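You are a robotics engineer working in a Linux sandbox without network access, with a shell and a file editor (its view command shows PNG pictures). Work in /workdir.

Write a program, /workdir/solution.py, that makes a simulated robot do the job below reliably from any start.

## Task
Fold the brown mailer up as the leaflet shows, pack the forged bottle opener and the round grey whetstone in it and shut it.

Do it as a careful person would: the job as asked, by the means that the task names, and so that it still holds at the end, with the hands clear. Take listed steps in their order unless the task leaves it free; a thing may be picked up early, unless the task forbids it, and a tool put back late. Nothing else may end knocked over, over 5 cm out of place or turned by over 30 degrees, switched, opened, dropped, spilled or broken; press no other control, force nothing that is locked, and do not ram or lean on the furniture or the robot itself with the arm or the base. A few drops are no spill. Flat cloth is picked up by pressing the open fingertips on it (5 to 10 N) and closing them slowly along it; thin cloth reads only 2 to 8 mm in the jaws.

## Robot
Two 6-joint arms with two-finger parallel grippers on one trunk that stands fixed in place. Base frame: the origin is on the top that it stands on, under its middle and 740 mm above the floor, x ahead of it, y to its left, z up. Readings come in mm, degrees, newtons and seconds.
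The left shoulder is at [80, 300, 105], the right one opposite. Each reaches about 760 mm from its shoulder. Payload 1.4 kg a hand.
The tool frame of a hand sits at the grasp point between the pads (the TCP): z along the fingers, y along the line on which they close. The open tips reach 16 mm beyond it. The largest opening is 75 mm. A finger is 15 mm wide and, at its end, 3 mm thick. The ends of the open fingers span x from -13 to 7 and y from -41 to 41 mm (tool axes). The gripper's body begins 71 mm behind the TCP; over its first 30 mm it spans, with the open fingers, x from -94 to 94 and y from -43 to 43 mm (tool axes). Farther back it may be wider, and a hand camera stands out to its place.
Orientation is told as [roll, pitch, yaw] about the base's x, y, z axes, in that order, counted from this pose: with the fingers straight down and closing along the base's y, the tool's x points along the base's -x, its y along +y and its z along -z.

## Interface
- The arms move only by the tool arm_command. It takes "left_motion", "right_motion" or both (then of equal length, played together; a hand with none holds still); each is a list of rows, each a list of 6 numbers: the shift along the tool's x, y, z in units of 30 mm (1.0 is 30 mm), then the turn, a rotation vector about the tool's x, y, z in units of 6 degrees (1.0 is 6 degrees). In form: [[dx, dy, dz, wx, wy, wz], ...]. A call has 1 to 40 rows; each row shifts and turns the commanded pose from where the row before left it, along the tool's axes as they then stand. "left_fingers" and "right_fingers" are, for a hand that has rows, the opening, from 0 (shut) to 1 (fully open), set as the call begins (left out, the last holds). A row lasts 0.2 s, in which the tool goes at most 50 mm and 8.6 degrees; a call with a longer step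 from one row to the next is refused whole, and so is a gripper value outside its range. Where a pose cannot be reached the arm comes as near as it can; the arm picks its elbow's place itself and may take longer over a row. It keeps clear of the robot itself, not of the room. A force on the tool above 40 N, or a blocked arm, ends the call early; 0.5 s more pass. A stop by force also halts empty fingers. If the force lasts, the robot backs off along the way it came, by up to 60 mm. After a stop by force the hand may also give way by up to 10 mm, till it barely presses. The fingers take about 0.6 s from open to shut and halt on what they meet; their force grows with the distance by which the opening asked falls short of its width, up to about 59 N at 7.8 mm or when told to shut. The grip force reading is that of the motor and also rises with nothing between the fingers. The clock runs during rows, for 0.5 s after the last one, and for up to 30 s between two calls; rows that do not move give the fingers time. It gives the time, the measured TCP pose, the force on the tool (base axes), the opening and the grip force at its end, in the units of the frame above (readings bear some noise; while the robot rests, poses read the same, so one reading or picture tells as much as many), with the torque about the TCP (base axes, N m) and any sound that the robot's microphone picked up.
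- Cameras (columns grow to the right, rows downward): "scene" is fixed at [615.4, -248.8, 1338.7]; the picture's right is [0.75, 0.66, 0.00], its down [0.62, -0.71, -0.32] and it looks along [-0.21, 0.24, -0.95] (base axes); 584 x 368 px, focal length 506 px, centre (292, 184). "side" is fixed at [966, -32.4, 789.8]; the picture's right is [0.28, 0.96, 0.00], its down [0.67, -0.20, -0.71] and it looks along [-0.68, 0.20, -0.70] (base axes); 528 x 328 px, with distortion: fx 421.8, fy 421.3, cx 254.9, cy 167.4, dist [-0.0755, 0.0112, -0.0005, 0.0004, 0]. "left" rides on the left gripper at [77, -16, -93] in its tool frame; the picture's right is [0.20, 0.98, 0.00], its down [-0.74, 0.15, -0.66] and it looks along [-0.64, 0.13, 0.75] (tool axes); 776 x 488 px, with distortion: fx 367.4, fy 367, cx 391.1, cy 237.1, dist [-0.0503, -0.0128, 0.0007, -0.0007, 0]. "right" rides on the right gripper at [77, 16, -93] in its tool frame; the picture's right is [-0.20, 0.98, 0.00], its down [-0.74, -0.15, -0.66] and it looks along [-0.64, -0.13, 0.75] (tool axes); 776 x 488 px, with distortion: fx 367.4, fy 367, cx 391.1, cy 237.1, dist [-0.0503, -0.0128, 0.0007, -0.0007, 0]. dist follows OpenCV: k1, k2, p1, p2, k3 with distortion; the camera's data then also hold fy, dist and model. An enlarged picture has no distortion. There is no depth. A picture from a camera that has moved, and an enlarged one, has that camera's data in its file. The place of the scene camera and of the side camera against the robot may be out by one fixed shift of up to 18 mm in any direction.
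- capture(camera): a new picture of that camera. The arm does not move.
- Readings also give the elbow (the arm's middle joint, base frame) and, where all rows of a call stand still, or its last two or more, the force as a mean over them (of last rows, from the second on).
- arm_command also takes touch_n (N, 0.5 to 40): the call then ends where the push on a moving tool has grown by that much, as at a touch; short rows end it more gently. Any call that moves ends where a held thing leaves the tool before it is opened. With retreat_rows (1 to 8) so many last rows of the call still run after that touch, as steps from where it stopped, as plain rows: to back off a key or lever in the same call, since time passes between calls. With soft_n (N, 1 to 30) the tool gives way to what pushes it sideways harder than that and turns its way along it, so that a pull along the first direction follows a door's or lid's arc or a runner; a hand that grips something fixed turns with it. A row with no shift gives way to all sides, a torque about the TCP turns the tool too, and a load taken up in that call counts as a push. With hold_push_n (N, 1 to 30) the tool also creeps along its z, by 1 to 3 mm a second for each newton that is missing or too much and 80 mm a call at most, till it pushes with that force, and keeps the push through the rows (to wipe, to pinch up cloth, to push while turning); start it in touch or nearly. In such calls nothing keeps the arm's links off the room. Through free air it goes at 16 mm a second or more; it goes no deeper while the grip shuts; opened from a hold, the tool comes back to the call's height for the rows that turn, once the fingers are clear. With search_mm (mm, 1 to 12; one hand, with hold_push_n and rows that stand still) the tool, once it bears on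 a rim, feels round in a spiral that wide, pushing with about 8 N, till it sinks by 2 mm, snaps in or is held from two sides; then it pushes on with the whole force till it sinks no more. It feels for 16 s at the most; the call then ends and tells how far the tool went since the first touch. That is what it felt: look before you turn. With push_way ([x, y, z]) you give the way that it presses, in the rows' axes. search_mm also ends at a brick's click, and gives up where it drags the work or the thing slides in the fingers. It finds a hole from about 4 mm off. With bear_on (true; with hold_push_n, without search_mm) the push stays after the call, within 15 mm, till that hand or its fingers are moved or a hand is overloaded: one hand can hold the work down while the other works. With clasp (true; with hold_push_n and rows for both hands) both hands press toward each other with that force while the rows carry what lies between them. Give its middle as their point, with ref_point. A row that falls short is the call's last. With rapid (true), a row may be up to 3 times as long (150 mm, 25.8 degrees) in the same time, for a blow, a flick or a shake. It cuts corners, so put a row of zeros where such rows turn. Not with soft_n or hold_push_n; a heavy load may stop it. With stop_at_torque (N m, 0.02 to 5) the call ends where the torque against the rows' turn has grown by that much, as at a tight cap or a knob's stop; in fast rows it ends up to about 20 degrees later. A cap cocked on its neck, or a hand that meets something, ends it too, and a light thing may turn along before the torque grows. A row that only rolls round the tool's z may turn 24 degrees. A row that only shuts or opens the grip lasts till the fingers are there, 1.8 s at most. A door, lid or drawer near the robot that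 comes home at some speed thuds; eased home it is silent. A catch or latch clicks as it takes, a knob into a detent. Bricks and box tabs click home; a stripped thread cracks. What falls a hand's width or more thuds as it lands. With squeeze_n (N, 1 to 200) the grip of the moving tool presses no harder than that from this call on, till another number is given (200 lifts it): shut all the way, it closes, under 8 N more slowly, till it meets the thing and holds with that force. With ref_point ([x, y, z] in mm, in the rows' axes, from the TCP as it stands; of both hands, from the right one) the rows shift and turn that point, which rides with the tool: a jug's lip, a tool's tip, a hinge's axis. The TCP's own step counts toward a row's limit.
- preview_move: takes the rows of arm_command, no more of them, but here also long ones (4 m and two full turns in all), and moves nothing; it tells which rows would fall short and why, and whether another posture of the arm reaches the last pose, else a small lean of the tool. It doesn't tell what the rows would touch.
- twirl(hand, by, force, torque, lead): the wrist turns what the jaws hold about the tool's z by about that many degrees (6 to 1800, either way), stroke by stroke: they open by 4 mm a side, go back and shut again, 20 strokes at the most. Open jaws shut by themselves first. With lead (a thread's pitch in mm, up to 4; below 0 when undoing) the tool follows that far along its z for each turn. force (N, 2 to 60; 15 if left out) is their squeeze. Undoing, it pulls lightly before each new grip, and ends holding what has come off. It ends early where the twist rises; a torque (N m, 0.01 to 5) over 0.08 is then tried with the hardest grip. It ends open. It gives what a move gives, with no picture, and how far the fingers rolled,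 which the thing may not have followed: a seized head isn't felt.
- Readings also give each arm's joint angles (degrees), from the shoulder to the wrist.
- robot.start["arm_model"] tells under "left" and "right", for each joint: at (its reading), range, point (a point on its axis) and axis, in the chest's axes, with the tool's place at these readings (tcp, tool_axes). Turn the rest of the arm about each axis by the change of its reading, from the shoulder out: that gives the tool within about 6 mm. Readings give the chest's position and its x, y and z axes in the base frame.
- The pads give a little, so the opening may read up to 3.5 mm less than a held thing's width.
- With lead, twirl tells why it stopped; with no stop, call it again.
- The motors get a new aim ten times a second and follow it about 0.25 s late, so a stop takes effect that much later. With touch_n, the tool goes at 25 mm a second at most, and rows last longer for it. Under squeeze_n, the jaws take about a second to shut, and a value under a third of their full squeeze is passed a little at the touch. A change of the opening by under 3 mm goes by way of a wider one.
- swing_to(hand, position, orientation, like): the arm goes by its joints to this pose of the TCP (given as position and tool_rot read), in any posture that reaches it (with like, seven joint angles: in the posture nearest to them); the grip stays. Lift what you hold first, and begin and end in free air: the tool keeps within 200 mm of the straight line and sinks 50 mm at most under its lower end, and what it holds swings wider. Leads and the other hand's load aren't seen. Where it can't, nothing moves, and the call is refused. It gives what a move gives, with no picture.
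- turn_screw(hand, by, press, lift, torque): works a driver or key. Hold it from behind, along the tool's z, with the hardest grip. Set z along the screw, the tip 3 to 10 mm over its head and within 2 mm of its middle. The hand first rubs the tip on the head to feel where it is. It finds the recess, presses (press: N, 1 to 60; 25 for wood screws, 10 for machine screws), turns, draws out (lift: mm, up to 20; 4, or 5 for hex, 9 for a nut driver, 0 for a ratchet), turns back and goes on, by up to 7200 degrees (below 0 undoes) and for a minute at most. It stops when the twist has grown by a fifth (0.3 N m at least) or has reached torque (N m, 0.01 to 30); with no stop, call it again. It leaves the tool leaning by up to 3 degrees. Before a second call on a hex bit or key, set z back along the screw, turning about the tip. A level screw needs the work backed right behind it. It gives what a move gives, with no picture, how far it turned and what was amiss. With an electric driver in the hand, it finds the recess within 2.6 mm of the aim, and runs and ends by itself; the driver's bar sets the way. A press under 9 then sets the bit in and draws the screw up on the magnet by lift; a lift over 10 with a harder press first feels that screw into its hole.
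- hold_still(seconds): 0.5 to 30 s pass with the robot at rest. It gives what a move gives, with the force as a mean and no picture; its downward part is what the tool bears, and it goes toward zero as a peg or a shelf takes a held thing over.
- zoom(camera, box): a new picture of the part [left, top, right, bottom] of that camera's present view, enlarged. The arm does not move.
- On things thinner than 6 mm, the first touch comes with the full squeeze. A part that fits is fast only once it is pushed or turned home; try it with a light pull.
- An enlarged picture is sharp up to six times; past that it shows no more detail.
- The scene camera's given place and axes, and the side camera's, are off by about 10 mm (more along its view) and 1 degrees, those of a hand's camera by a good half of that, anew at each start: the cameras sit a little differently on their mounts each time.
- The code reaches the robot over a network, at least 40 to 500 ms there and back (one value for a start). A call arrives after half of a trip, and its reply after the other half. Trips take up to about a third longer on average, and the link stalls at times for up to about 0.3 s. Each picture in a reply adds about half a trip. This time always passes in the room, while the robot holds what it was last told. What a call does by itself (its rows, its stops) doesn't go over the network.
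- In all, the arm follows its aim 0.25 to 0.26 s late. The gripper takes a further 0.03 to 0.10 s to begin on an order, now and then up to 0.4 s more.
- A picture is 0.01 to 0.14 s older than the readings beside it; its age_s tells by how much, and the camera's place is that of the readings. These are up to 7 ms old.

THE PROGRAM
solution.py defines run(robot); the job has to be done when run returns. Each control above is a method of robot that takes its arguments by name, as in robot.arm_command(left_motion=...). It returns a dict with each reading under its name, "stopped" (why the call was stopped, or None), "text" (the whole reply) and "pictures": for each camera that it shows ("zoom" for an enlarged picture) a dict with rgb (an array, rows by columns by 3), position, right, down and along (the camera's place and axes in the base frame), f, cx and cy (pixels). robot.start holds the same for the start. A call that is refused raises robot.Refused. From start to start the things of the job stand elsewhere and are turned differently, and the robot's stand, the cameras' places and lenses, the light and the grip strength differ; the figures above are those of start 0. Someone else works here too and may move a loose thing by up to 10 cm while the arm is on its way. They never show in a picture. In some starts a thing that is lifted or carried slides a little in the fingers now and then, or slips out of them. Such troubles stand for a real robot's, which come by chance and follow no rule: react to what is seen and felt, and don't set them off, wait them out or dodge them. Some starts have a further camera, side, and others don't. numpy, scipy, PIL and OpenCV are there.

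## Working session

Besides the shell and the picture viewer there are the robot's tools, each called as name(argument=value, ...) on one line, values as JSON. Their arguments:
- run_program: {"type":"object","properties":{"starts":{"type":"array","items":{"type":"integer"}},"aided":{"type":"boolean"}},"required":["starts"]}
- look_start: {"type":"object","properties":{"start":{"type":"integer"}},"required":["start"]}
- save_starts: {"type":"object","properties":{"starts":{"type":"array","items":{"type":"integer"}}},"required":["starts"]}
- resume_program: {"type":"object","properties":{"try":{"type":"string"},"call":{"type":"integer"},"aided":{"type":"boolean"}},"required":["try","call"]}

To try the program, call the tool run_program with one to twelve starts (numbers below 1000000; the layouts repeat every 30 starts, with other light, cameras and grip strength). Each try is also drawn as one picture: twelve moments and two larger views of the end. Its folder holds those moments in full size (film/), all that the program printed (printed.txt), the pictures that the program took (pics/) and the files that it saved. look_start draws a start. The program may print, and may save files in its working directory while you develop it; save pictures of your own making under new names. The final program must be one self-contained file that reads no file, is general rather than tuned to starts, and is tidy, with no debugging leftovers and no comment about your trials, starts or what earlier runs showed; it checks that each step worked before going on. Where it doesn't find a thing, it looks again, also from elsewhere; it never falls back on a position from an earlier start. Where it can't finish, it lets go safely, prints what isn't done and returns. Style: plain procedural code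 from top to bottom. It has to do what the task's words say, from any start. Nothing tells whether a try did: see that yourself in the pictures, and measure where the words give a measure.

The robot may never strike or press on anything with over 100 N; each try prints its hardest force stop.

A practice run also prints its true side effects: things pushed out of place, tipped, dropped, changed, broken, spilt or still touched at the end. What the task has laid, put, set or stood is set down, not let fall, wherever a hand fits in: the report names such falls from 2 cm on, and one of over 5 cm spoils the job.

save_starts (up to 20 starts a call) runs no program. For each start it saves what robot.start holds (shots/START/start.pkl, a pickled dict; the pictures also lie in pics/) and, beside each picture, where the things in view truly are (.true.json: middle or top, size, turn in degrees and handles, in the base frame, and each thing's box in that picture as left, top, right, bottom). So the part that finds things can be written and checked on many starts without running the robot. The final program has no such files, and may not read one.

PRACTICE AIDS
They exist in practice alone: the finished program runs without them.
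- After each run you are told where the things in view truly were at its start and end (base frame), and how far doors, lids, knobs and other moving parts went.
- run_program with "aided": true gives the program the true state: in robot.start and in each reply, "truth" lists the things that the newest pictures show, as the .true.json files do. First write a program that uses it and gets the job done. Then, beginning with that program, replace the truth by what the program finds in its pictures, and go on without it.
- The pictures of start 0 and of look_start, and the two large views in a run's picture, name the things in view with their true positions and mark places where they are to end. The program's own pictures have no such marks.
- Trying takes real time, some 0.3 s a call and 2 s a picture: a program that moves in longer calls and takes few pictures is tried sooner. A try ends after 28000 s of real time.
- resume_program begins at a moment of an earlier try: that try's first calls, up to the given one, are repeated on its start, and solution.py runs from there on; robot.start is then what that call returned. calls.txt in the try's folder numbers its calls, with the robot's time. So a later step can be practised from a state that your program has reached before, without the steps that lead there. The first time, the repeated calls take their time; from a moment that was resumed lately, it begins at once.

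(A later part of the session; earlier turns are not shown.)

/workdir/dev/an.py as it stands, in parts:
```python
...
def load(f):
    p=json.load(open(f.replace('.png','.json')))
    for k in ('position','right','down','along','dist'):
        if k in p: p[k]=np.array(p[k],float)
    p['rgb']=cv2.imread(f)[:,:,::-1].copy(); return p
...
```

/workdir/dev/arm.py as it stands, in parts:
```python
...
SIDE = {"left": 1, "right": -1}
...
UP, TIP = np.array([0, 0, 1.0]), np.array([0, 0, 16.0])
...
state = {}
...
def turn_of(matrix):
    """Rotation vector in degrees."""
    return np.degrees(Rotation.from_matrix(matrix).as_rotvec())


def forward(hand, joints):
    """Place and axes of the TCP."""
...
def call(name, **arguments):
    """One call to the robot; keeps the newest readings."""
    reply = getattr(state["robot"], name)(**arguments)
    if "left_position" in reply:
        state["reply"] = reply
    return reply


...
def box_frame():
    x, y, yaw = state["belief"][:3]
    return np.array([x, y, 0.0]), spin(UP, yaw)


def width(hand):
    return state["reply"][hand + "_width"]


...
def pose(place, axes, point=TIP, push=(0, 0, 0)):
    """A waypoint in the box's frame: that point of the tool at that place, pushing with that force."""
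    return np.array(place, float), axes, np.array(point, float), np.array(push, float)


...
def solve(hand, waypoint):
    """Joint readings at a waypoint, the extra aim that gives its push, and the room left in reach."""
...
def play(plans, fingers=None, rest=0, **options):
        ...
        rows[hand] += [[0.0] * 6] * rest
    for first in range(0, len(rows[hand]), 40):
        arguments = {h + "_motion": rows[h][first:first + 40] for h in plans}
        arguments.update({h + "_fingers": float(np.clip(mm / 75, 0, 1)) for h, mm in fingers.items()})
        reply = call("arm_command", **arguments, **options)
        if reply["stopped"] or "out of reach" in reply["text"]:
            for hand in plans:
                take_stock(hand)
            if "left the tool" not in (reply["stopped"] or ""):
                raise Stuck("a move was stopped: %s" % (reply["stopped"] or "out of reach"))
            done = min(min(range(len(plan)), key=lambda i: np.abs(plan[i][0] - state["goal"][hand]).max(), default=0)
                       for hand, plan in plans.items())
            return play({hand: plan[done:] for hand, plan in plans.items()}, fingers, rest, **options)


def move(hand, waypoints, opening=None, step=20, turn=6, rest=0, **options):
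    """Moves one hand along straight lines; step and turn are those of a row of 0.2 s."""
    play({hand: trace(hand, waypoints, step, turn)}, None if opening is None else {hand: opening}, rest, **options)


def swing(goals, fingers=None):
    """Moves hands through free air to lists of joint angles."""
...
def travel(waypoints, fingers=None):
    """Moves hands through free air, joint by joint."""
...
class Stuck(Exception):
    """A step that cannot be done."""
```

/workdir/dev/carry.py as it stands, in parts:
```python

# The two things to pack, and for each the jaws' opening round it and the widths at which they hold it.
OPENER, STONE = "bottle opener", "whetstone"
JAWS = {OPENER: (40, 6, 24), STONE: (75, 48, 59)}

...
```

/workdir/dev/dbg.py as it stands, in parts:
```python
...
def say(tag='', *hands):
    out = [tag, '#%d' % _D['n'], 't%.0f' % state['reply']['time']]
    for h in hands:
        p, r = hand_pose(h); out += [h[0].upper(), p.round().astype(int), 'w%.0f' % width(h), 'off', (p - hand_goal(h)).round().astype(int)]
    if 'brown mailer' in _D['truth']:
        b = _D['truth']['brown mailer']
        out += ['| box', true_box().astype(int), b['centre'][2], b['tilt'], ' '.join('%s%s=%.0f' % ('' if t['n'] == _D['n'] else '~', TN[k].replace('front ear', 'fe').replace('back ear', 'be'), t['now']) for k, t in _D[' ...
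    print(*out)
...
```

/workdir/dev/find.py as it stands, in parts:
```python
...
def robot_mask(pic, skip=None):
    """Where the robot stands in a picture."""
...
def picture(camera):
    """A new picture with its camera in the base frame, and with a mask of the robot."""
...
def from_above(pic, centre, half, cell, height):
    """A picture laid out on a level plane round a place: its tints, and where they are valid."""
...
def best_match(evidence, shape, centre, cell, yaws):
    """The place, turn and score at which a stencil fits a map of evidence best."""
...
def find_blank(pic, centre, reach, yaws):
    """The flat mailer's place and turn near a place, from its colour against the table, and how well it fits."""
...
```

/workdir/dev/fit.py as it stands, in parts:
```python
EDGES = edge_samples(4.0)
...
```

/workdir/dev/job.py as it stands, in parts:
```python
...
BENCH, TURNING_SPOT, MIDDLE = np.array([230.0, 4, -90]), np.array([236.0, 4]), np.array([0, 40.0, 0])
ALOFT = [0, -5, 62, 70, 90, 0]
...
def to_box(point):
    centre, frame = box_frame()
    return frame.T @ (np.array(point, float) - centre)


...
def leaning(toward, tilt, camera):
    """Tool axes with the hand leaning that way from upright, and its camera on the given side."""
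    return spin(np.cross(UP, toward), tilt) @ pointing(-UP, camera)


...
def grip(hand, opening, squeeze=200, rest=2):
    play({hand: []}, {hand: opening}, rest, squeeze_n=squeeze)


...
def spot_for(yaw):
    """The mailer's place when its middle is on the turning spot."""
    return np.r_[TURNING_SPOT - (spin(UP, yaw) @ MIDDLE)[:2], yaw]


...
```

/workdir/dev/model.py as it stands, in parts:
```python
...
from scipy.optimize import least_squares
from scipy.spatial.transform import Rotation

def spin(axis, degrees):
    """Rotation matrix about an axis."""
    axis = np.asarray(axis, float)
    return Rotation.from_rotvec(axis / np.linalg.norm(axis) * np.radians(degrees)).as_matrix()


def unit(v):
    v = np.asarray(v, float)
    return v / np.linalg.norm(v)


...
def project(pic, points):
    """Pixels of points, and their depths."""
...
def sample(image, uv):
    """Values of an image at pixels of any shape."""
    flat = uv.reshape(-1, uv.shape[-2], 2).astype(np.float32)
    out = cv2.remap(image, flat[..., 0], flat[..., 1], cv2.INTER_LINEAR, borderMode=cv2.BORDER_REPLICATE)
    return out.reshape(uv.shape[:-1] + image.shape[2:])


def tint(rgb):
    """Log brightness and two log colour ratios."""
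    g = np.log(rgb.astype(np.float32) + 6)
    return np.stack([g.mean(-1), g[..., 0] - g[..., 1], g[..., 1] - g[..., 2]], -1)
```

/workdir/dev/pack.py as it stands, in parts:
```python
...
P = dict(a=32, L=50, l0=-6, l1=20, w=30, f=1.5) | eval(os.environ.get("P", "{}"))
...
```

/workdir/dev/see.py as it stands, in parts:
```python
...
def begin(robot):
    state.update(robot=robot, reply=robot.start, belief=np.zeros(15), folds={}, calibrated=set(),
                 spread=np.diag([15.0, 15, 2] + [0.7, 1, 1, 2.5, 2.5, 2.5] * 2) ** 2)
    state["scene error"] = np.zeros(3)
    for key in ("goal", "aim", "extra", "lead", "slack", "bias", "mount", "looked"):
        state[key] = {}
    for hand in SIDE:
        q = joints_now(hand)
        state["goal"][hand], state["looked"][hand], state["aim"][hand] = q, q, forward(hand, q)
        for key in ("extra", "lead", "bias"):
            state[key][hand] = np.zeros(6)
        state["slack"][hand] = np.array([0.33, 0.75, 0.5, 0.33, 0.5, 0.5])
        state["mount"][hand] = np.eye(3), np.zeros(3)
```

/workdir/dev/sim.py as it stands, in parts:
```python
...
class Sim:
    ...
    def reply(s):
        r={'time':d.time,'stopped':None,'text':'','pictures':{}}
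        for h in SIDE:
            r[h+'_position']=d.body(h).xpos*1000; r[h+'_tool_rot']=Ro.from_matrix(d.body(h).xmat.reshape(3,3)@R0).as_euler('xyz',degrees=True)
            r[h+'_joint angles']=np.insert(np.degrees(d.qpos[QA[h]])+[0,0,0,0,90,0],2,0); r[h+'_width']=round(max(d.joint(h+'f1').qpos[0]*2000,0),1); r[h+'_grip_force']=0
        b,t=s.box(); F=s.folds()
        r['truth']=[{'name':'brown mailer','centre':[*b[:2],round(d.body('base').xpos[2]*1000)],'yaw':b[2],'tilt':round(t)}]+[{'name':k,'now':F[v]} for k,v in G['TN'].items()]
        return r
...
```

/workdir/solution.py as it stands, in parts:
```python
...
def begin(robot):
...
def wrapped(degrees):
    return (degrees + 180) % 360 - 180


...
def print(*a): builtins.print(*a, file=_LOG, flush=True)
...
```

View /workdir/tmp/s.png

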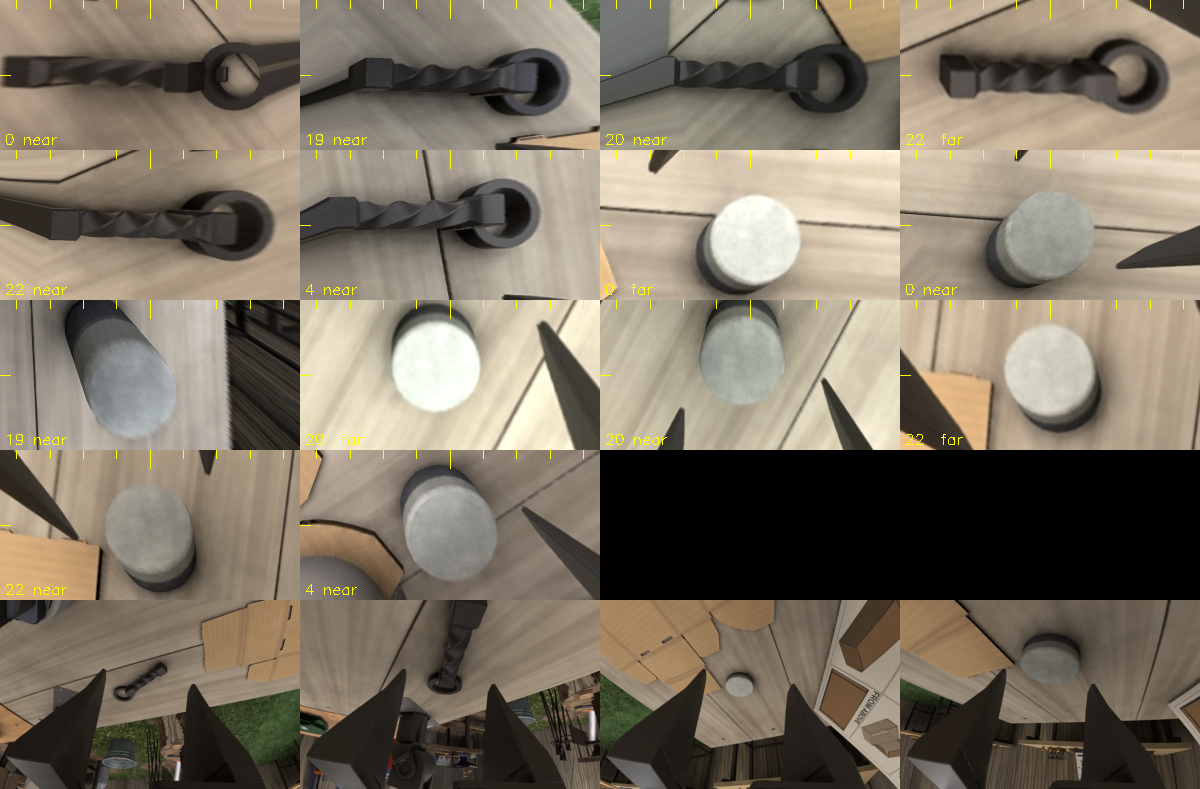

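```bash
cd /workdir; cat >> dev/find.py <<'E'


# The two things to pack.
OPENER, STONE, THICKNESS = "bottle opener", "whetstone", 17.0


def ground_of(colour, valid):
    """Each cell's brightness and warmth against the table's, and which cells show table or card."""
    warmth = colour[..., 1] + colour[..., 2]
    bright = valid & (colour[..., 0] > np.percentile(colour[valid, 0], 80) - 0.4) & (colour[..., 1] > -0.1)
    counts = cv2.GaussianBlur(np.histogram(warmth[bright], 150, (-0.5, 1))[0].astype(np.float32)[None], (0, 0), 2)[0]
    peak = np.argmax((counts > 0.4 * counts.max()) & (counts >= np.roll(counts, -1)))
    warmth = warmth - (peak / 100 - 0.495)
    light = colour[..., 0] - np.median(colour[bright & (np.abs(warmth) < 0.05), 0])
    return light, warmth


def find_thing(name, pic, centre, reach, cell, heights=(THICKNESS / 2,), yaws=range(0, 360, 6)):
    """A thing's place and turn near a place, and how well it fits: the opener is dark, the stone bluer than the table."""
    half, best = 85, (None, 0.0, 0.0)
    steps = np.arange(-int(half / cell), int(half / cell) + 1) * cell
    x, y = np.meshgrid(steps, steps)
    for height in heights:
        colour, valid = from_above(pic, centre, half + reach, cell, height)
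        if valid.sum() * cell ** 2 < 8000:
            continue
        light, warmth = ground_of(colour, valid)
        if name == OPENER:
            ring = np.hypot(x - 45, y)
            away = np.minimum(np.maximum(np.abs(x + 19) - 47, np.abs(y) - 8), np.abs(ring - 17.5) - 3.5)
            evidence, gap = np.clip((-0.5 - light) / 0.2, -1, 1), 4
        else:
            slant = np.zeros(2) if reach > 200 else (centre[:2] - pic["position"][:2]) / (pic["position"][2] - height)
            away = np.min([np.hypot(x - z * slant[0], y - z * slant[1]) for z in np.linspace(-1, 8.5, 6)], 0) - 27
            evidence, gap = np.clip((-0.06 - warmth) / 0.03, -1, 1) * (light > -0.7), 0
            evidence = np.where(light < -0.3, np.minimum(evidence, 0) if reach > 200 else evidence, evidence)
        within, around = away < 0, (away > gap) & (away < gap + 12)
        shape = (within / within.sum() - around / around.sum()).astype(np.float32)
        found, score = best_match(evidence * valid, shape, np.array(centre, float), cell, yaws if name == OPENER else [0])
        if score > best[1]:
            best = found, score, height
    return best
E
python3 - <<'E'
s=open('/workdir/dev/carry.py').read()
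s=s.replace('''# The two things to pack, and for each the jaws' opening round it and the widths at which they hold it.
OPENER, STONE = "bottle opener", "whetstone"
''','''# For each thing, the jaws' opening round it and the widths at which they hold it.
''')
open('/workdir/dev/carry.py','w').write(s)
E
python3 dev/build.py e29; cat > tmp/v2.py <<'E'
import glob,pickle,os,json,time,sys
os.chdir('/workdir/tmp'); exec(open('/workdir/solution.py').read()); print=builtins.print
def truth(s):
    T={}
    for f in glob.glob(f'/workdir/shots/{s}/pics/*.true.json'):
        j=json.load(open(f)); j=j if isinstance(j,list) else j.get('things',j)
        for t in j: T[t['name']]=np.r_[t['centre'][:2],t.get('yaw',0)]
    return {OPENER:T['forged bottle opener'],STONE:T['round grey whetstone']}
def show(r,t,n): return '%5.2f'%r[1]+(' %4d %4d'%tuple(r[0][:2]-t[:2])+(' %4d'%wrapped(r[0][2]-t[2]) if n==OPENER else '') if r[0] is not None else ' none')
if 'shots' in sys.argv:
  for s in sorted(map(int,os.listdir('/workdir/shots'))):
    class R: start=pickle.load(open(f'/workdir/shots/{s}/start.pkl','rb'))
    begin(R); T=truth(s); o=[]; t=time.time()
    for cam in ('scene','side'):
        pic=dict(R.start['pictures'][cam]); pic['mask']=robot_mask(pic)
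        o+=[show(find_thing(n,pic,np.array([300.,0]),720,4.0),T[n],n) for n in T]
    print('%2d'%s,' |'.join(o),'%.1f'%(time.time()-t))
else:
  for f in sorted(glob.glob('/workdir/runs/057*/view_*.pkl')):
    tag,h,pic,T,w=pickle.load(open(f,'rb')); t=time.time()
    if tag=='scene': print(f[18:26],[show(find_thing(n,pic,np.array([300.,0]),720,4.0),T[n],n) for n in T])
    elif 'held' not in tag:
        n=OPENER if 'opener' in tag else STONE; r=find_thing(n,pic,T[n][:2]+[20,-20],120,3.0); r2=find_thing(n,pic,r[0][:2],24,1.5,np.arange(-4,22,3),r[0][2]+np.arange(-8,9,2))
        print('   ',tag,show(r,T[n],n),'|',show(r2,T[n],n),r2[2],'%.1f'%(time.time()-t))
E
python3 tmp/v2.py shots; python3 tmp/v2.py
```

```text
start0/v [' 0.78   41  -12    3', ' 0.77   30   -7']
    bottle opener near  0.75    5   -2    3 |  0.77   -1    1    3 2 0.2
    whetstone far  0.83   -1   10 |  0.88  -11    7 17 0.1
    whetstone near  0.79   -1    7 |  0.85  -11    2 14 0.1
start14/ [' 0.56  399  377  -33', ' 0.87    0  -12']
start19/ [' 0.85  -13   30   -3', ' 0.75   -3   25']
    bottle opener near  0.73   -1    4    3 |  0.78   11    2    1 2 0.2
    whetstone near  0.57    2   16 |  0.78  -17    8 14 0.1
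start20/ [' 0.83    8   11    1', ' 0.82    2   18']
    bottle opener near  0.60   -1    1    1 |  0.64    0   11    1 -4 0.2
    whetstone far  0.88   -7    7 |  0.90  -19    4 20 0.1
    whetstone near  0.83   -7    4 |  0.88  -11    1 11 0.1
start22/ [' 0.88   11   -5    3', ' 0.89    8    2']
    bottle opener far  0.89   -1    1    3 |  0.91   -2    2    1 11 0.2
    bottle opener near  0.73   -4   -5    3 |  0.76   -4   -5    3 8 0.2
    whetstone far  0.86    5    4 |  0.89   -4    0 17 0.1
    whetstone near  0.84    2    1 |  0.88   -1   -2 11 0.1
start4/v [' 0.52 -392  -37 -141', ' 0.83  -12    1']
    bottle opener near  0.63  -16   -5   -3 |  0.67   -4   -6   -1 2 0.2
    whetstone near  0.69  -13   -2 |  0.92    8    0 17 0.1Traceback (most recent call last):
  File "/workdir/tmp/v2.py", line 13, in <module>
    begin(R); T=truth(s); o=[]; t=time.time()
                ~~~~~^^^
  File "/workdir/tmp/v2.py", line 7, in truth
    for t in j: T[t['name']]=np.r_[t['centre'][:2],t.get('yaw',0)]
                                   ~^^^^^^^^^^
KeyError: 'centre'
```

```bash
cd /workdir; python3 - <<'E'
s=open('dev/find.py').read()
i=s.index('def find_thing')
s=s[:i]+'''def find_thing(name, pic, centre, reach, cell, level=0.0):
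    """A thing's place and turn near a place, and how well it fits: the opener is dark, the stone bluer than the table."""
    half = 85
    colour, valid = from_above(pic, centre, half + reach, cell, level + (8.5 if name == OPENER else 13))
    if valid.sum() * cell ** 2 < 8000:
        return None, 0.0
    light, warmth = ground_of(colour, valid)
    x, y = np.meshgrid(*[np.arange(-int(half / cell), int(half / cell) + 1) * cell] * 2)
    if name == OPENER:
        away = np.minimum(np.maximum(np.abs(x + 19) - 47, np.abs(y) - 8), np.abs(np.hypot(x - 45, y) - 17.5) - 3.5)
        evidence, gap, yaws = np.clip((-0.5 - light) / 0.2, -1, 1), 4, range(0, 360, 5)
    else:
        away, gap, yaws = np.hypot(x, y) - 26, 2, [0]
        evidence = np.clip((-0.06 - warmth) / 0.03, -1, 1) * (light > (-0.7 if reach < 200 else -0.2))
    within, around = away < 0, (away > gap) & (away < gap + 12)
    shape = (within / within.sum() - around / around.sum()).astype(np.float32)
    return best_match(evidence * valid, shape, np.array(centre, float), cell, yaws)
'''
s=s.replace('OPENER, STONE, THICKNESS = "bottle opener", "whetstone", 17.0','OPENER, STONE = "bottle opener", "whetstone"')
open('dev/find.py','w').write(s)
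s=open('tmp/v2.py').read()
s=s.replace("for t in j: T[t['name']]=np.r_[t['centre'][:2],t.get('yaw',0)]","for t in j:\n            if 'centre' in t: T[t['name']]=np.r_[t['centre'][:2],t.get('yaw',0)]")
s=s.replace("r2=find_thing(n,pic,r[0][:2],24,1.5,np.arange(-4,22,3),r[0][2]+np.arange(-8,9,2))","r2=find_thing(n,pic,r[0][:2],100,2.0)").replace(",r2[2],",",")
open('tmp/v2.py','w').write(s)
E
python3 dev/build.py e29; python3 tmp/v2.py shots; python3 tmp/v2.py
```

```text
 0  0.78   41  -12    3 | 0.61   30   -7 | 0.88   17   12    3 | 0.67   10   13 0.2
 2  0.82  -22   18   -2 | 0.71  -14   22 | 0.84   38   14   -2 | 0.78   14    6 0.2
 3  0.84  -24   -2    1 | 0.80  -28    1 | 0.88    0    2    1 | 0.84  -12   -3 0.2
 4  0.47 -532  131 -104 | 0.55  -12    1 | 0.53 -556  139 -164 | 0.54    0    1 0.2
 6  0.75  -17  -12   -2 | 0.77  -10    1 | 0.54  -77 -616  173 | 0.72  -10   -7 0.2
 7  0.66   25   16   -1 | 0.78   32   17 | 0.82   21    0    4 | 0.84   12   -7 0.2
 8  0.72  -15    0    2 | 0.85  -17   -1 | 0.66    5   -8   -3 | 0.59   31   11 0.2
 9  0.85   24   16   -1 | 0.77   28    6 | 0.87    8    8   -1 | 0.74   12    6 0.2
10  0.72  -12   24   -1 | 0.84  -16   12 | 0.89    4   -8   -1 | 0.83    0   -8 0.2
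12  0.76  -20  -24    3 | 0.83  -13  -22 | 0.88   -8  -12   -2 | 0.64   11   -2 0.2
13  0.74    9   10    1 | 0.84   13    6 | 0.64   -3   -6    1 | 0.88  -15  -10 0.2
14  0.44  203 -195  -10 | 0.87    0  -12 | 0.79   19    9    0 | 0.80   12    8 0.2
15  0.85   31   -6   -2 | 0.79   28   -8 | 0.66  119  558  -92 | 0.58   16   -4 0.2
16  0.81    4   36   -1 | 0.53    3   39 | 0.48 -428  404 -121 | 0.39   11 -477 0.2
17  0.56   20   -1    1 | 0.70   24   -6 | 0.56    0   -5    1 | 0.67    4  -10 0.2
18  0.83  -15   23    2 | 0.75  -14   20 | 0.64  -19   19    2 | 0.39  338 -488 0.2
19  0.85  -13   30   -3 | 0.79   -3   21 | 0.85    3   18   -3 | 0.77   -3   13 0.2
20  0.82    8   11    1 | 0.51   14   10 | 0.70  -12  -17   -4 | 0.45   -6  -14 0.2
21  0.54 -187  644  149 | 0.83   -1   16 | 0.85   29   -8   -1 | 0.68   23  -12 0.2
22  0.86   11   -5    1 | 0.35 -312 -542 | 0.88   43  -13    1 | 0.78   28  -22 0.2
23  0.86  -21   12    0 | 0.82  -16    2 | 0.86   15   16    0 | 0.79    0   10 0.2
24  0.88  -18  -14   -2 | 0.81  -16  -15 | 0.62   30   14 -172 | 0.57   20    5 0.2
25  0.57   50   -2    0 | 0.79   33    5 | 0.52  554 -106   55 | 0.79   13    1 0.2
26  0.82    2    0    0 | 0.40 -352 -504 | 0.49 -510  676   85 | 0.73    0  -28 0.2
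27  0.78    5  -39    1 | 0.51   12  -42 | 0.51 -403 -315   26 | 0.39 -420  182 0.2
28  0.80    5   -3    0 | 0.70   -1   -6 | 0.87    5   33    0 | 0.63   -1   22 0.2
30  0.91    5   -4   -2 | 0.68   10   -3 | 0.86    1    4   -2 | 0.67   -6    1 0.2
31  0.78   -1   29    3 | 0.77    7   35 | 0.86   31   21    3 | 0.75   15   15 0.2
35  0.76   -7   -7    2 | 0.75   -1    1 | 0.76    5   13    2 | 0.76  -13    5 0.2
41  0.90   10   19    0 | 0.81    0   15 | 0.74   -6    3    0 | 0.55  -12   -1 0.2
start0/v [' 0.78   41  -12    3', ' 0.78   30   -7']
    bottle opener near  0.75    5   -2    3 |  0.75    5   -2    3 0.1
    whetstone far  0.83   -1    7 |  0.83    1    9 0.0
    whetstone near  0.80    2    4 |  0.78    2    4 0.0
start14/ [' 0.56  399  377  -30', ' 0.87    0  -12']
start19/ [' 0.85  -13   30   -3', ' 0.78   -3   21']
    bottle opener near  0.74   -1    4    2 |  0.74    1    4    2 0.1
    whetstone near  0.67   17   22 |  0.67   17   22 0.0
start20/ [' 0.83    8   11    1', ' 0.80    2   18']
    bottle opener near  0.60   -1    1    1 |  0.60   -1   -1    1 0.1
    whetstone far  0.85   -7    7 |  0.85   -5    7 0.0
    whetstone near  0.84   -4    4 |  0.84   -4    4 0.0
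start22/ [' 0.89   11   -5    1', ' 0.87    8   -2']
    bottle opener far  0.90   -1    1    1 |  0.90   -1    1    1 0.1
    bottle opener near  0.72   -4   -5    1 |  0.74   -2   -3    1 0.1
    whetstone far  0.82    5    1 |  0.82    7    3 0.0
    whetstone near  0.80    5    1 |  0.80    5   -1 0.0
start4/v [' 0.53 -392  -37 -144', ' 0.44  -12    1']
    bottle opener near  0.63  -16   -5   -4 |  0.63  -16   -5   -4 0.1
    whetstone near  0.70  -13   -2 |  0.69  -13   -2 0.0
```

```bash
cd /workdir; python3 - <<'E'
s=open('dev/find.py').read()
s=s.replace("""        evidence, gap, yaws = np.clip((-0.5 - light) / 0.2, -1, 1), 4, range(0, 360, 5)
""","""        evidence, gap, yaws = np.clip((-0.5 - light) / 0.2, -1, 1), 4, range(0, 360, 5)
        evidence[(evidence < 0) & ((warmth < -0.07) | (colour[..., 1] < -0.1))] = 0
""")
open('dev/find.py','w').write(s)
s=open('dev/arm.py').read()
s=s.replace("""            if "left the tool" not in (reply["stopped"] or ""):
                raise Stuck("a move was stopped: %s" % (reply["stopped"] or "out of reach"))
""","""            if "left the tool" not in (reply["stopped"] or ""):
                raise Stuck("a move was stopped: %s" % (reply["stopped"] or "out of reach"))
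            if state["carrying"]:
                raise Stuck("the %s slipped out of the fingers" % state["carrying"])
""")
open('dev/arm.py','w').write(s)
s=open('dev/see.py').read()
s=s.replace("""folds={}, calibrated=set(),
""","""folds={}, calibrated=set(), things={}, carrying=None,
""")
open('dev/see.py','w').write(s)
E
cat > dev/carry.py <<'E'


# For each thing: the jaws' opening round it, the widths at which they hold it, and half its length.
JAWS = {OPENER: (40, 11, 25), STONE: (75, 48, 59)}
EXTENT = {OPENER: 67, STONE: 28}


def foot(hand):
    return np.array([60.0, 300 * SIDE[hand]])


def bearing(way):
    return np.degrees(np.arctan2(way[1], way[0]))


def heading_to(degrees):
    return np.array([np.cos(np.radians(degrees)), np.sin(np.radians(degrees))])


def from_box(x, y):
    centre, frame = box_frame()
    return (centre + frame @ [x, y, 0])[:2]


def on_table(stance, up=0.0, push=0.0):
    """The waypoint of a stance: the fingertips' x, y, z in the base frame, the heading toward which the hand leans
    and has its camera, that lean, and its lean aside."""
    x, y, z, heading, tilt, side = stance
    toward = spin(UP, heading - state["belief"][2]) @ X
    return pose(to_box([x, y, z + up]), spin(toward, side) @ leaning(toward, tilt, toward), push=-push * UP)


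def across(hand, start, end):
    """Waypoints from one stance to another that keep clear of the arm's own foot."""
    ends = np.array([start, end], float)
    ends[:, :2] -= foot(hand)
    ends[:, 3] = [wrapped(stance[3] - bearing(-stance[:2])) for stance in ends]
    least, way = min(*np.linalg.norm(ends[:, :2], axis=1), 260), []
    for t in np.linspace(0, 1, 7)[1:]:
        stance = ends[0] + t * (ends[1] - ends[0])
        stance[3] += bearing(-stance[:2])
        stance[:2] = foot(hand) + stance[:2] * max(1, least / np.linalg.norm(stance[:2]))
        way.append(on_table(stance))
    return way


def body_room(hand, waypoint):
    """Roughly how far a hand keeps from the robot's post and feet."""
    place, axes = forward(hand, solve(hand, waypoint)[0])
    corners = [[x, y, z] for x, half, z in ((0, 25, 16), (-50, 35, -35), (-94, 43, -80), (104, 25, -105), (-44, 35, -190)) for y in (-half, half)]
    points = place + corners @ axes.T
    post = np.linalg.norm(points[:, :2] - [10, 0], axis=1) - np.where(points[:, 2] < 70, 62, 30)
    feet = [np.linalg.norm(np.maximum(np.abs(points[:, :2] - foot(h)) - [0, 45] * (points[:, 2:] < 50), 0), axis=1) - 75 for h in SIDE]
    return min(post.min(), np.min(feet))


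def way_is_clear(hand, waypoints):
    """Asks the robot whether the arm gets through these waypoints without meeting itself."""
    goals = [solve(hand, waypoint) for waypoint in waypoints]
    if min(room for _, _, room in goals) < 1:
        return False
    rows, (p, r), q = [], state["aim"][hand], state["goal"][hand]
    for goal, _, _ in goals:
        count = min(int(np.abs(goal - q).max() / 8) + 1, 40 // len(goals))
        for t in np.arange(1, count + 1) / count:
            p1, r1 = forward(hand, q + t * (goal - q))
            rows.append([float(v) for v in np.r_[r.T @ (p1 - p) / 30, turn_of(r.T @ r1) / 6]])
            p, r = p1, r1
        q = goal
    return "fall short" not in call("preview_move", **{hand + "_motion": rows})["text"]


def lookouts():
    """Pictures of the table from ever more places; the arms move only when one more is asked for."""
    fixed = [camera for camera in ("scene", "side") if camera in state["robot"].start["pictures"]]
    yield from map(picture, fixed)
    swing({hand: [ALOFT] for hand in SIDE}, dict.fromkeys(SIDE, 75))
    yield from map(picture, fixed)
    for hand in SIDE:
        for turn, roll in ((0, 105), (35, 105), (35, -105), (0, -105)):
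            swing({hand: [np.add(ALOFT, [turn, 0, 0, 12, 0, roll])]})
            pictures = [picture(hand)] + [picture("scene")] * (turn > 0 and roll > 0)
            swing({hand: [ALOFT]})
            yield from pictures


def search(name):
    """Looks for a thing all over the table, but not where a closer look has shown that it isn't."""
    best = None, 0.5
    for pic in lookouts():
        for place in state["not at"][name]:
            (u, v), depth = project(pic, [*place[:2], 8])
            if depth > 100:
                cv2.circle(pic["mask"], (int(u), int(v)), int(40 * pic["f"] / depth), 1, -1)
        best = max(best, find_thing(name, pic, np.array([300.0, 0]), 720, 4.0), key=lambda match: match[1])
        print("   search", name, best)
        if best[1] > 0.64:
            break
    if best[0] is None:
        raise Stuck("the %s is nowhere to be seen" % name)
    state["things"][name] = best[0]


def grasps(name, hands):
    """Ways to take a thing, the best first: hand, shift along the opener, turn against the thing, lean and lean aside."""
    x, y, yaw = state["things"][name]
    rated = []
    for hand in hands:
        home = bearing(foot(hand) - [x, y]) - yaw
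        if name == STONE:
            ways = [(0, home + turn, 0) for turn in (0, -25, 25, -50, 50, -80, 80)]
        else:
            ways = [(shift, turn, side) for shift in (8, -15, -35) for turn in (0, 180) for side in (0, -10, 10, -20, 20, -30, 30)]
        for shift, turn, side in ways:
            for tilt in (25, 17, 32, 8, 37, 42, 46, -4):
                grasp = hand, shift, turn, tilt, side
                stations = [on_table(stance_for(state["things"][name], grasp), up) for up in (0, 25)]
                room = min(solve(hand, waypoint)[2] for waypoint in stations)
                if room > 2:
                    cost = abs(tilt - 25) + 1.5 * abs(side) + abs(shift - 8) / 2 + abs(wrapped(turn - home)) / 20
                    rated.append((cost - 2 * min(room, 10) - 1.5 * min(body_room(hand, stations[0]), 30), grasp))
    return [grasp for _, grasp in sorted(rated)]


def stance_for(thing, grasp):
    """The stance of a grasp on a thing that lies at (x, y, yaw)."""
    _, shift, turn, tilt, side = grasp
    place = thing[:2] + heading_to(thing[2]) * shift - heading_to(thing[2] + turn) * 4
    return np.r_[place, max(2, tilt - 37), thing[2] + turn, tilt, side]


def overlook(hand, stance):
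    """A stance above another, from which the camera looks down on its place."""
    above = np.r_[stance[:2], 50, stance[3], min(stance[4], 17), stance[5]]
    for _ in range(30):
        if solve(hand, on_table(above))[2] > 4:
            return above
        above[:2] += 8 * unit(foot(hand) - above[:2])
    return stance + [0, 0, 23, 0, 0, 0]


def gate(hand, z=88):
    """The stance beside the folded tray through which a hand comes and goes."""
    s = -SIDE[hand]
    return np.r_[from_box(215 * s, 15), z, state["belief"][2] + 90 - 100 * s, 22, 0]


def take(name, hands, tray):
    """Looks at a thing from near by, grips it and lifts it a little. Gives the grasp and the stance, or None."""
    for hand in hands:
        if tray:
            travel({hand: [on_table(gate(hand))]})
        grip(hand, JAWS[name][0] + 8, rest=0)
        for grasp in grasps(name, [hand])[:25]:
            stance = stance_for(state["things"][name], grasp)
            above = overlook(hand, stance)
            way = across(hand, gate(hand), above) if tray else [on_table(above)]
            if way_is_clear(hand, way + [on_table(stance, 20), on_table(stance)]):
                break
        else:
            continue
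        print("   grasp", name, grasp)
        travel({hand: way}, {hand: JAWS[name][0]})
        expected = state["things"].pop(name)
        found, score = find_thing(name, picture(hand), expected[:2], 150, 2.0)
        print("   near", found, score, expected)
        if score < 0.45:
            state["not at"][name].append(expected)
        else:
            found[2] = found[2] if name == OPENER else expected[2]
            state["things"][name] = found
            stance = stance_for(found, grasp)
            down = [on_table(stance, 20), on_table(stance)]
            if np.linalg.norm(found[:2] - expected[:2]) < 55 and abs(wrapped(found[2] - expected[2])) < 25 and way_is_clear(hand, down):
                move(hand, down, step=10)
                grip(hand, 0)
                if JAWS[name][1] < width(hand) < JAWS[name][2]:
                    state["carrying"] = name
                    move(hand, [on_table(stance, 25)], step=10); say("lifted", hand)
                    return grasp, stance + [0, 0, 25, 0, 0, 0]
                grip(hand, JAWS[name][0])
                move(hand, [on_table(stance, 25), on_table(above)])
        travel({hand: way[-2::-1] + [on_table(gate(hand))]}) if tray else swing({hand: [ALOFT]})
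        return None
    raise Stuck("the %s is out of reach" % name)


def set_down(name, hand, stance, up):
    """Lowers the thing in the hand till it rests, lets go and lifts the hand that far."""
    if width(hand) < JAWS[name][1]:
        raise Stuck("the %s slipped out of the fingers" % name)
    move(hand, [on_table(stance, 10), on_table(stance), on_table(stance, 0, 2)], step=9); say("down", hand)
    state["carrying"] = None
    move(hand, [on_table(stance, 1)], width(hand) + 11, rest=2)
    move(hand, [on_table(stance, up)], step=15)


def ground_map(pictures):
    """Places on a grid, and how far each is from the table's edge and from whatever stands on the table."""
    cell, centre = 10.0, np.array([300.0, 0])
    seen = ground = 0
    for pic in pictures:
        colour, valid = from_above(pic, centre, 800, cell, 0)
        light, warmth = ground_of(colour, valid)
        seen = seen + valid.astype(np.float32)
        ground = ground + (valid & (warmth > -0.05) & (warmth < 0.4) & (np.abs(light) < 0.4) & (colour[..., 1] > -0.05)).astype(np.float32)
    share = sum(weight * cv2.GaussianBlur(ground, (0, 0), blur) for weight, blur in ((1, 2), (0.05, 8)))
    share /= sum(weight * cv2.GaussianBlur(seen, (0, 0), blur) for weight, blur in ((1, 2), (0.05, 8))) + 0.002
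    steps = np.arange(-800, 801, cell)
    grid = centre + np.stack(np.meshgrid(steps, steps), -1)
    free = share > 0.62
    for place in [[10, 0], *map(foot, SIDE), *state["things"].values()]:
        free |= np.linalg.norm(grid - place[:2], axis=-1) < 65
    return grid, cv2.distanceTransform(free.astype(np.uint8), cv2.DIST_L2, 5) * cell


def card_room(places):
    """How far places are from where the flat mailer lies, slides and turns."""
    start, end = state["belief"][:3], spot_for(state["belief"][2])
    rim = EDGES[1][::6] @ spin(UP, start[2])[:2, :2].T
    room = np.linalg.norm(places - TURNING_SPOT, axis=-1) - 250
    for t in np.linspace(0, 1, 6):
        room = np.minimum(room, cKDTree(rim + start[:2] + t * (end - start)[:2]).query(places)[0])
    return room


def parking(name, hand, grid, room):
    """Places for a thing that is in the way, the best first, each with the room that it leaves."""
    reach = np.linalg.norm(grid - foot(hand), axis=-1)
    other = state["things"].get(STONE if name == OPENER else OPENER, [9e3, 0])
    room = np.min([room - 70, card_room(grid) - EXTENT[name], np.linalg.norm(grid - other[:2], axis=-1) - 110, (reach - 190) / 2, 570 - reach,
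                   np.linalg.norm(grid - [10, 0], axis=-1) - 120, grid[..., 1] * SIDE[hand] - 80], 0)
    merit = np.minimum(room, 45) - np.linalg.norm(grid - state["things"][name][:2], axis=-1) / 40
    return [(grid.reshape(-1, 2)[i], room.flat[i]) for i in np.argsort(-merit, None)[:40:4]]


def in_the_way(name):
    x, y, yaw = state["things"][name]
    return card_room(np.array([x, y]) + np.outer([-1, 0, 1], heading_to(yaw)) * (EXTENT[name] - 22)).min() < 22


def park(name, ground):
    """Moves a thing out of the mailer's way."""
    places = {hand: parking(name, hand, *ground) for hand in SIDE}
    taken = take(name, sorted(SIDE, key=lambda hand: -min(places[hand][0][1], 15) + np.linalg.norm(foot(hand) - state["things"][name][:2]) / 100), False)
    if taken:
        grasp, start = taken
        hand = grasp[0]
        for place, turn in ((place, turn) for place, _ in places[hand] for turn in (0, 40, -40, 80, -80)):
            thing = np.r_[place, bearing(foot(hand) - place) + turn - grasp[2]]
            end = stance_for(thing, grasp)
            way = across(hand, start, end + [0, 0, 30, 0, 0, 0])
            if body_room(hand, on_table(end)) > 10 and way_is_clear(hand, way + [on_table(end)]):
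                move(hand, way, step=25)
                state["things"][name] = thing
                break
        else:
            end = start - [0, 0, 25, 0, 0, 0]
        set_down(name, hand, end, 35)
        swing({hand: [ALOFT]})
E
sed -i 's/^from scipy.spatial.transform import Rotation/from scipy.spatial import cKDTree\nfrom scipy.spatial.transform import Rotation/' dev/model.py
python3 - <<'E'
s=open('/workdir/dev/see.py').read()
s=s.replace('''    state["scene error"] = np.zeros(3)
''','''    state["scene error"], state["not at"] = np.zeros(3), {OPENER: [], STONE: []}
''')
open('/workdir/dev/see.py','w').write(s)
E
python3 dev/build.py e29; cat > tmp/v3.py <<'E'
exec(open('/workdir/tmp/v2.py').read().split("if 'shots'")[0])
out=[]
for s in sorted(map(int,os.listdir('/workdir/shots'))):
    class R: start=pickle.load(open(f'/workdir/shots/{s}/start.pkl','rb'))
    begin(R); T=truth(s); state['things']=T; P=[]
    for cam in ('scene',):
        pic=dict(R.start['pictures'][cam]); pic['mask']=robot_mask(pic); P.append(pic)
    state['belief'][:3]=find_blank(P[0],np.array([300.,0]),520,range(0,360,5))[0]
    grid,room=ground_map(P); g=cv2.resize(grid,None,fx=1.75,fy=1.75); im=sample(P[0]['rgb'],project(P[0],np.dstack([g,0*g[...,0]]))[0])[:,:,::-1].copy()
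    im[cv2.resize(room,im.shape[1::-1])<3]//=3; px=lambda p:tuple(np.round((np.array(p[:2])-[-500,-800])*.175).astype(int).tolist()); o=[]
    for n in T:
        if in_the_way(n):
            for h,c in (('left',(0,0,255)),('right',(255,0,0))):
                p,r=parking(n,h,grid,room)[0]; o+=[n[:2],h[0],p.astype(int).tolist(),round(r)]; cv2.circle(im,px(p),5,c,-1 if r>0 else 1)
    cv2.circle(im,px(TURNING_SPOT),44,(0,255,255)); print(s,*o); im=im[::-1].copy()[15:265,30:250]; cv2.putText(im,str(s),(3,16),0,.6,(0,255,255),2); out.append(im)
out+=[out[0]*0]*2; cv2.imwrite('s.png',np.vstack([np.hstack(out[i:i+8]) for i in range(0,32,8)]))
E
python3 tmp/v3.py
```

```text
0 bo l [-130, 160] 23 bo r [-140, -120] 40
2 bo l [-170, 140] 45 bo r [-90, -100] 20
3 bo l [-190, 180] 42 bo r [-80, -130] 14
4 wh l [-180, 330] 26 wh r [-220, -340] 46
6 wh l [550, 160] 45 wh r [-80, -110] 22
7 bo l [550, 490] 44 bo r [-130, -120] 36
8 bo l [-170, 130] 48 bo r [-90, -120] 22
9 bo l [-170, 130] 48 bo r [620, -190] -1
10 bo l [-150, 130] 40 bo r [-100, -160] 10
12 bo l [-170, 130] 48 bo r [-150, -140] 36
13 bo l [-170, 130] 48 bo r [-50, -140] 2
14 bo l [-170, 130] 48 bo r [-120, -120] 32
15 bo l [-160, 130] 44 bo r [-80, -90] 7
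16 bo l [180, 600] 52 bo r [-200, -190] 46
17
18 wh l [-210, 380] 46 wh r [-230, -320] 46
19 bo l [-190, 210] 38 bo r [-80, -100] 14
20 bo l [-170, 130] 48 bo r [-160, -130] 42
21 wh l [270, 290] 10 wh r [-220, -240] 48
22 bo l [-150, 120] 40 bo r [-170, -130] 48
23 bo l [-170, 130] 46 bo r [-90, -110] 22
24 bo l [-170, 130] 48 bo r [-90, -140] 14
25 bo l [-450, 460] 34 bo r [-100, -110] 28
26
27 bo l [220, 530] 45 bo r [-220, -230] 49
28
30 bo l [-140, 220] 13 bo r [-170, -130] 48
31 bo l [490, 450] 50 bo r [-80, -90] 7
35 bo l [-180, 160] 44 bo r [-90, -120] 18
41 bo l [-170, 130] 48 bo r [-60, -120] 0
```

View /workdir/tmp/s.png

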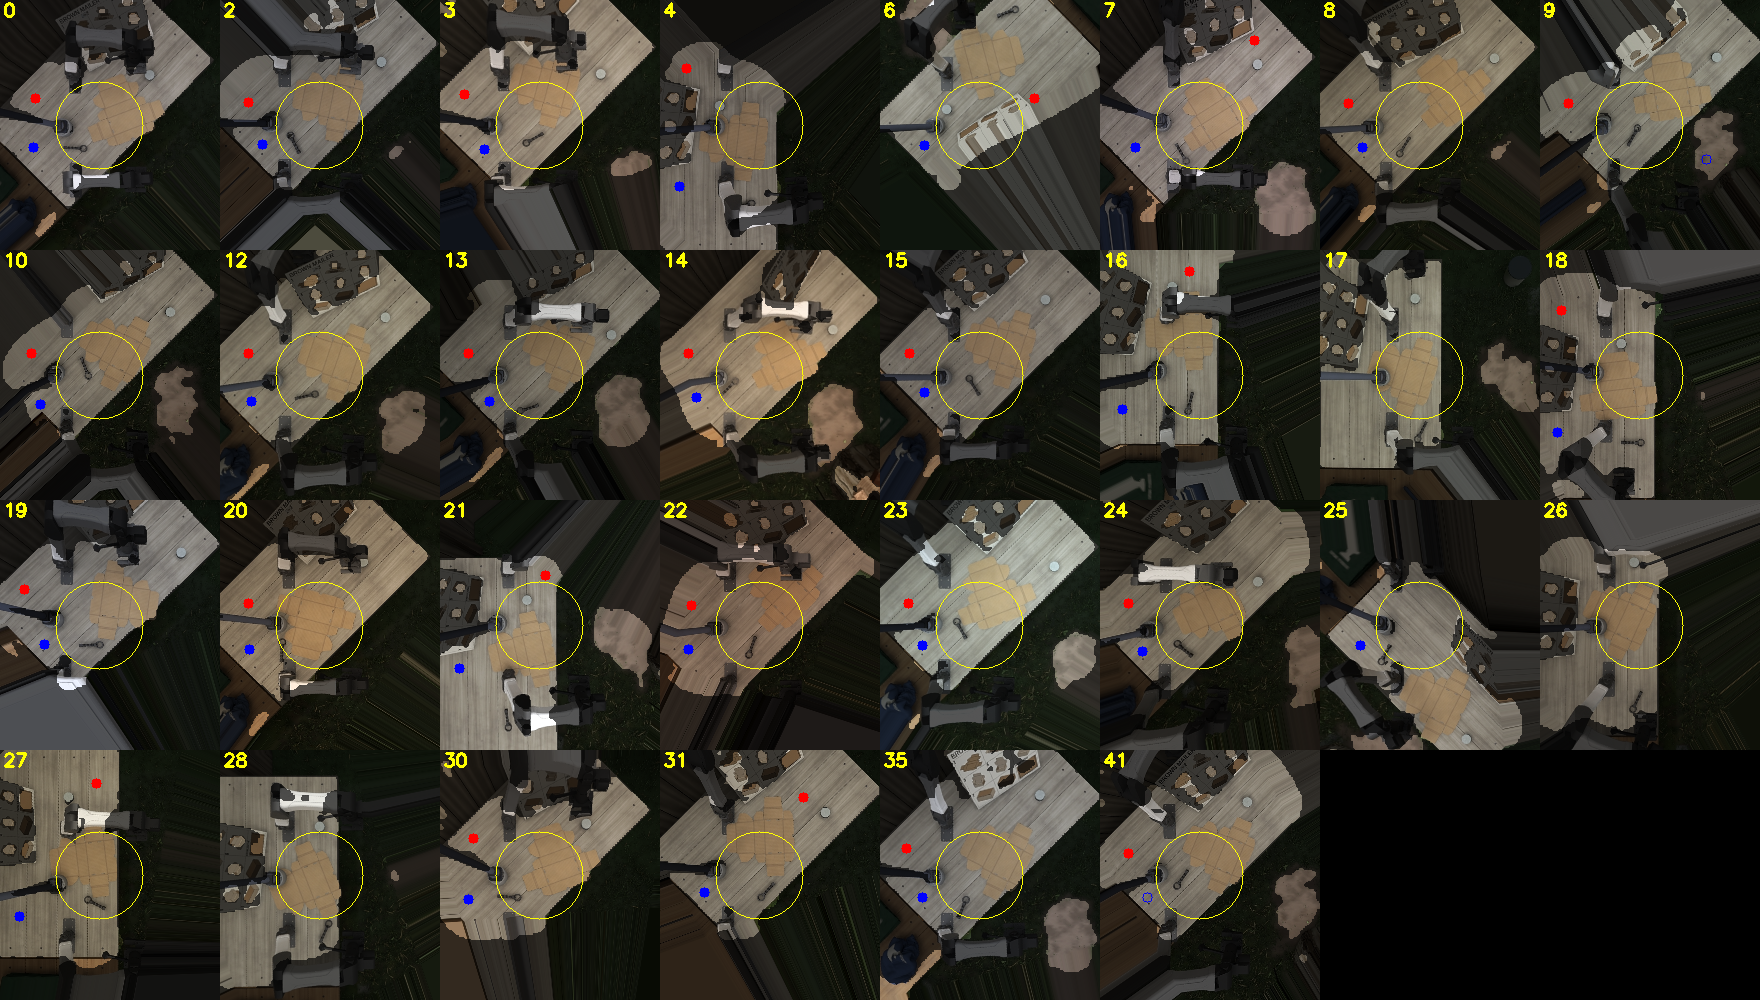

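```bash
cd /workdir; cat > tmp/v4.py <<'E'
exec(open('/workdir/tmp/v2.py').read().split("if 'shots'")[0])
out=[]
for s in (0,7,9,10,12,14,15,20,23,35,41,6):
    class R: start=pickle.load(open(f'/workdir/shots/{s}/start.pkl','rb'))
    begin(R); L=None
    for f in glob.glob(f'/workdir/shots/{s}/pics/*.true.json'):
        j=json.load(open(f)); j=j if isinstance(j,list) else j.get('things',j)
        for t in j:
            if t['name']=='leaflet': L=t
    pic=dict(R.start['pictures']['scene']); pic['mask']=robot_mask(pic)
    col,valid=from_above(pic,[300,0],600,8,0); li,wa=ground_of(col,valid); ref=np.array([np.median((col[...,0]-li)),np.median((col[...,1]+col[...,2]-wa))])
    a,b=np.meshgrid(np.arange(-260,260,2.),np.arange(340,-60,-2.)); P=np.stack([a,-96.5+b*np.sin(np.radians(27)),b*np.cos(np.radians(27))],-1)@spin(UP,L['yaw']).T+[*L['centre'][:2],0]
    uv=project(pic,P)[0]; im=sample(pic['rgb'],uv); t=tint(im); m=(abs(a)<200)&(b>10)&(b<280)&(sample(pic['mask'],uv)==0)&(uv[...,1]>0)&(uv[...,1]<pic['rgb'].shape[0])
    l,w=t[...,0][m]-ref[0],(t[...,1]+t[...,2])[m]-ref[1]; k=l>np.percentile(l,60)
    print(s,L['size'],'paper light %.2f warmth %.2f'%(np.median(l[k]),np.median(w[k])),'a %.2f'%np.median(t[...,1][m][k]-np.median(col[...,1][valid&(abs(wa)<.03)&(abs(li)<.2)])))
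    im=im[:,:,::-1].copy(); cv2.rectangle(im,(25,21),(235,170),(0,255,255)); out.append(im)
cv2.imwrite('s.png',np.vstack([np.hstack(out[i:i+6]) for i in (0,6)]))
E
python3 tmp/v4.py
```

```text
0 [420.0, 193.0, 265.0] paper light 0.30 warmth -0.07 a -0.03
7 [420.0, 193.0, 265.0] paper light 0.31 warmth -0.06 a -0.03
9 [420.0, 193.0, 265.0] paper light 0.35 warmth -0.05 a -0.02
10 [420.0, 193.0, 265.0] paper light 0.30 warmth -0.07 a -0.03
12 [420.0, 193.0, 265.0] paper light 0.40 warmth -0.08 a -0.03
14 [420.0, 193.0, 265.0] paper light 0.22 warmth -0.08 a -0.03
15 [420.0, 193.0, 265.0] paper light 0.34 warmth -0.07 a -0.03
20 [420.0, 193.0, 265.0] paper light 0.27 warmth -0.08 a -0.03
23 [420.0, 193.0, 265.0] paper light 0.28 warmth -0.05 a -0.02
35 [420.0, 193.0, 265.0] paper light 0.33 warmth -0.05 a -0.02
41 [420.0, 193.0, 265.0] paper light 0.40 warmth -0.06 a -0.03
6 [420.0, 193.0, 265.0] paper light 0.29 warmth -0.04 a -0.02
```

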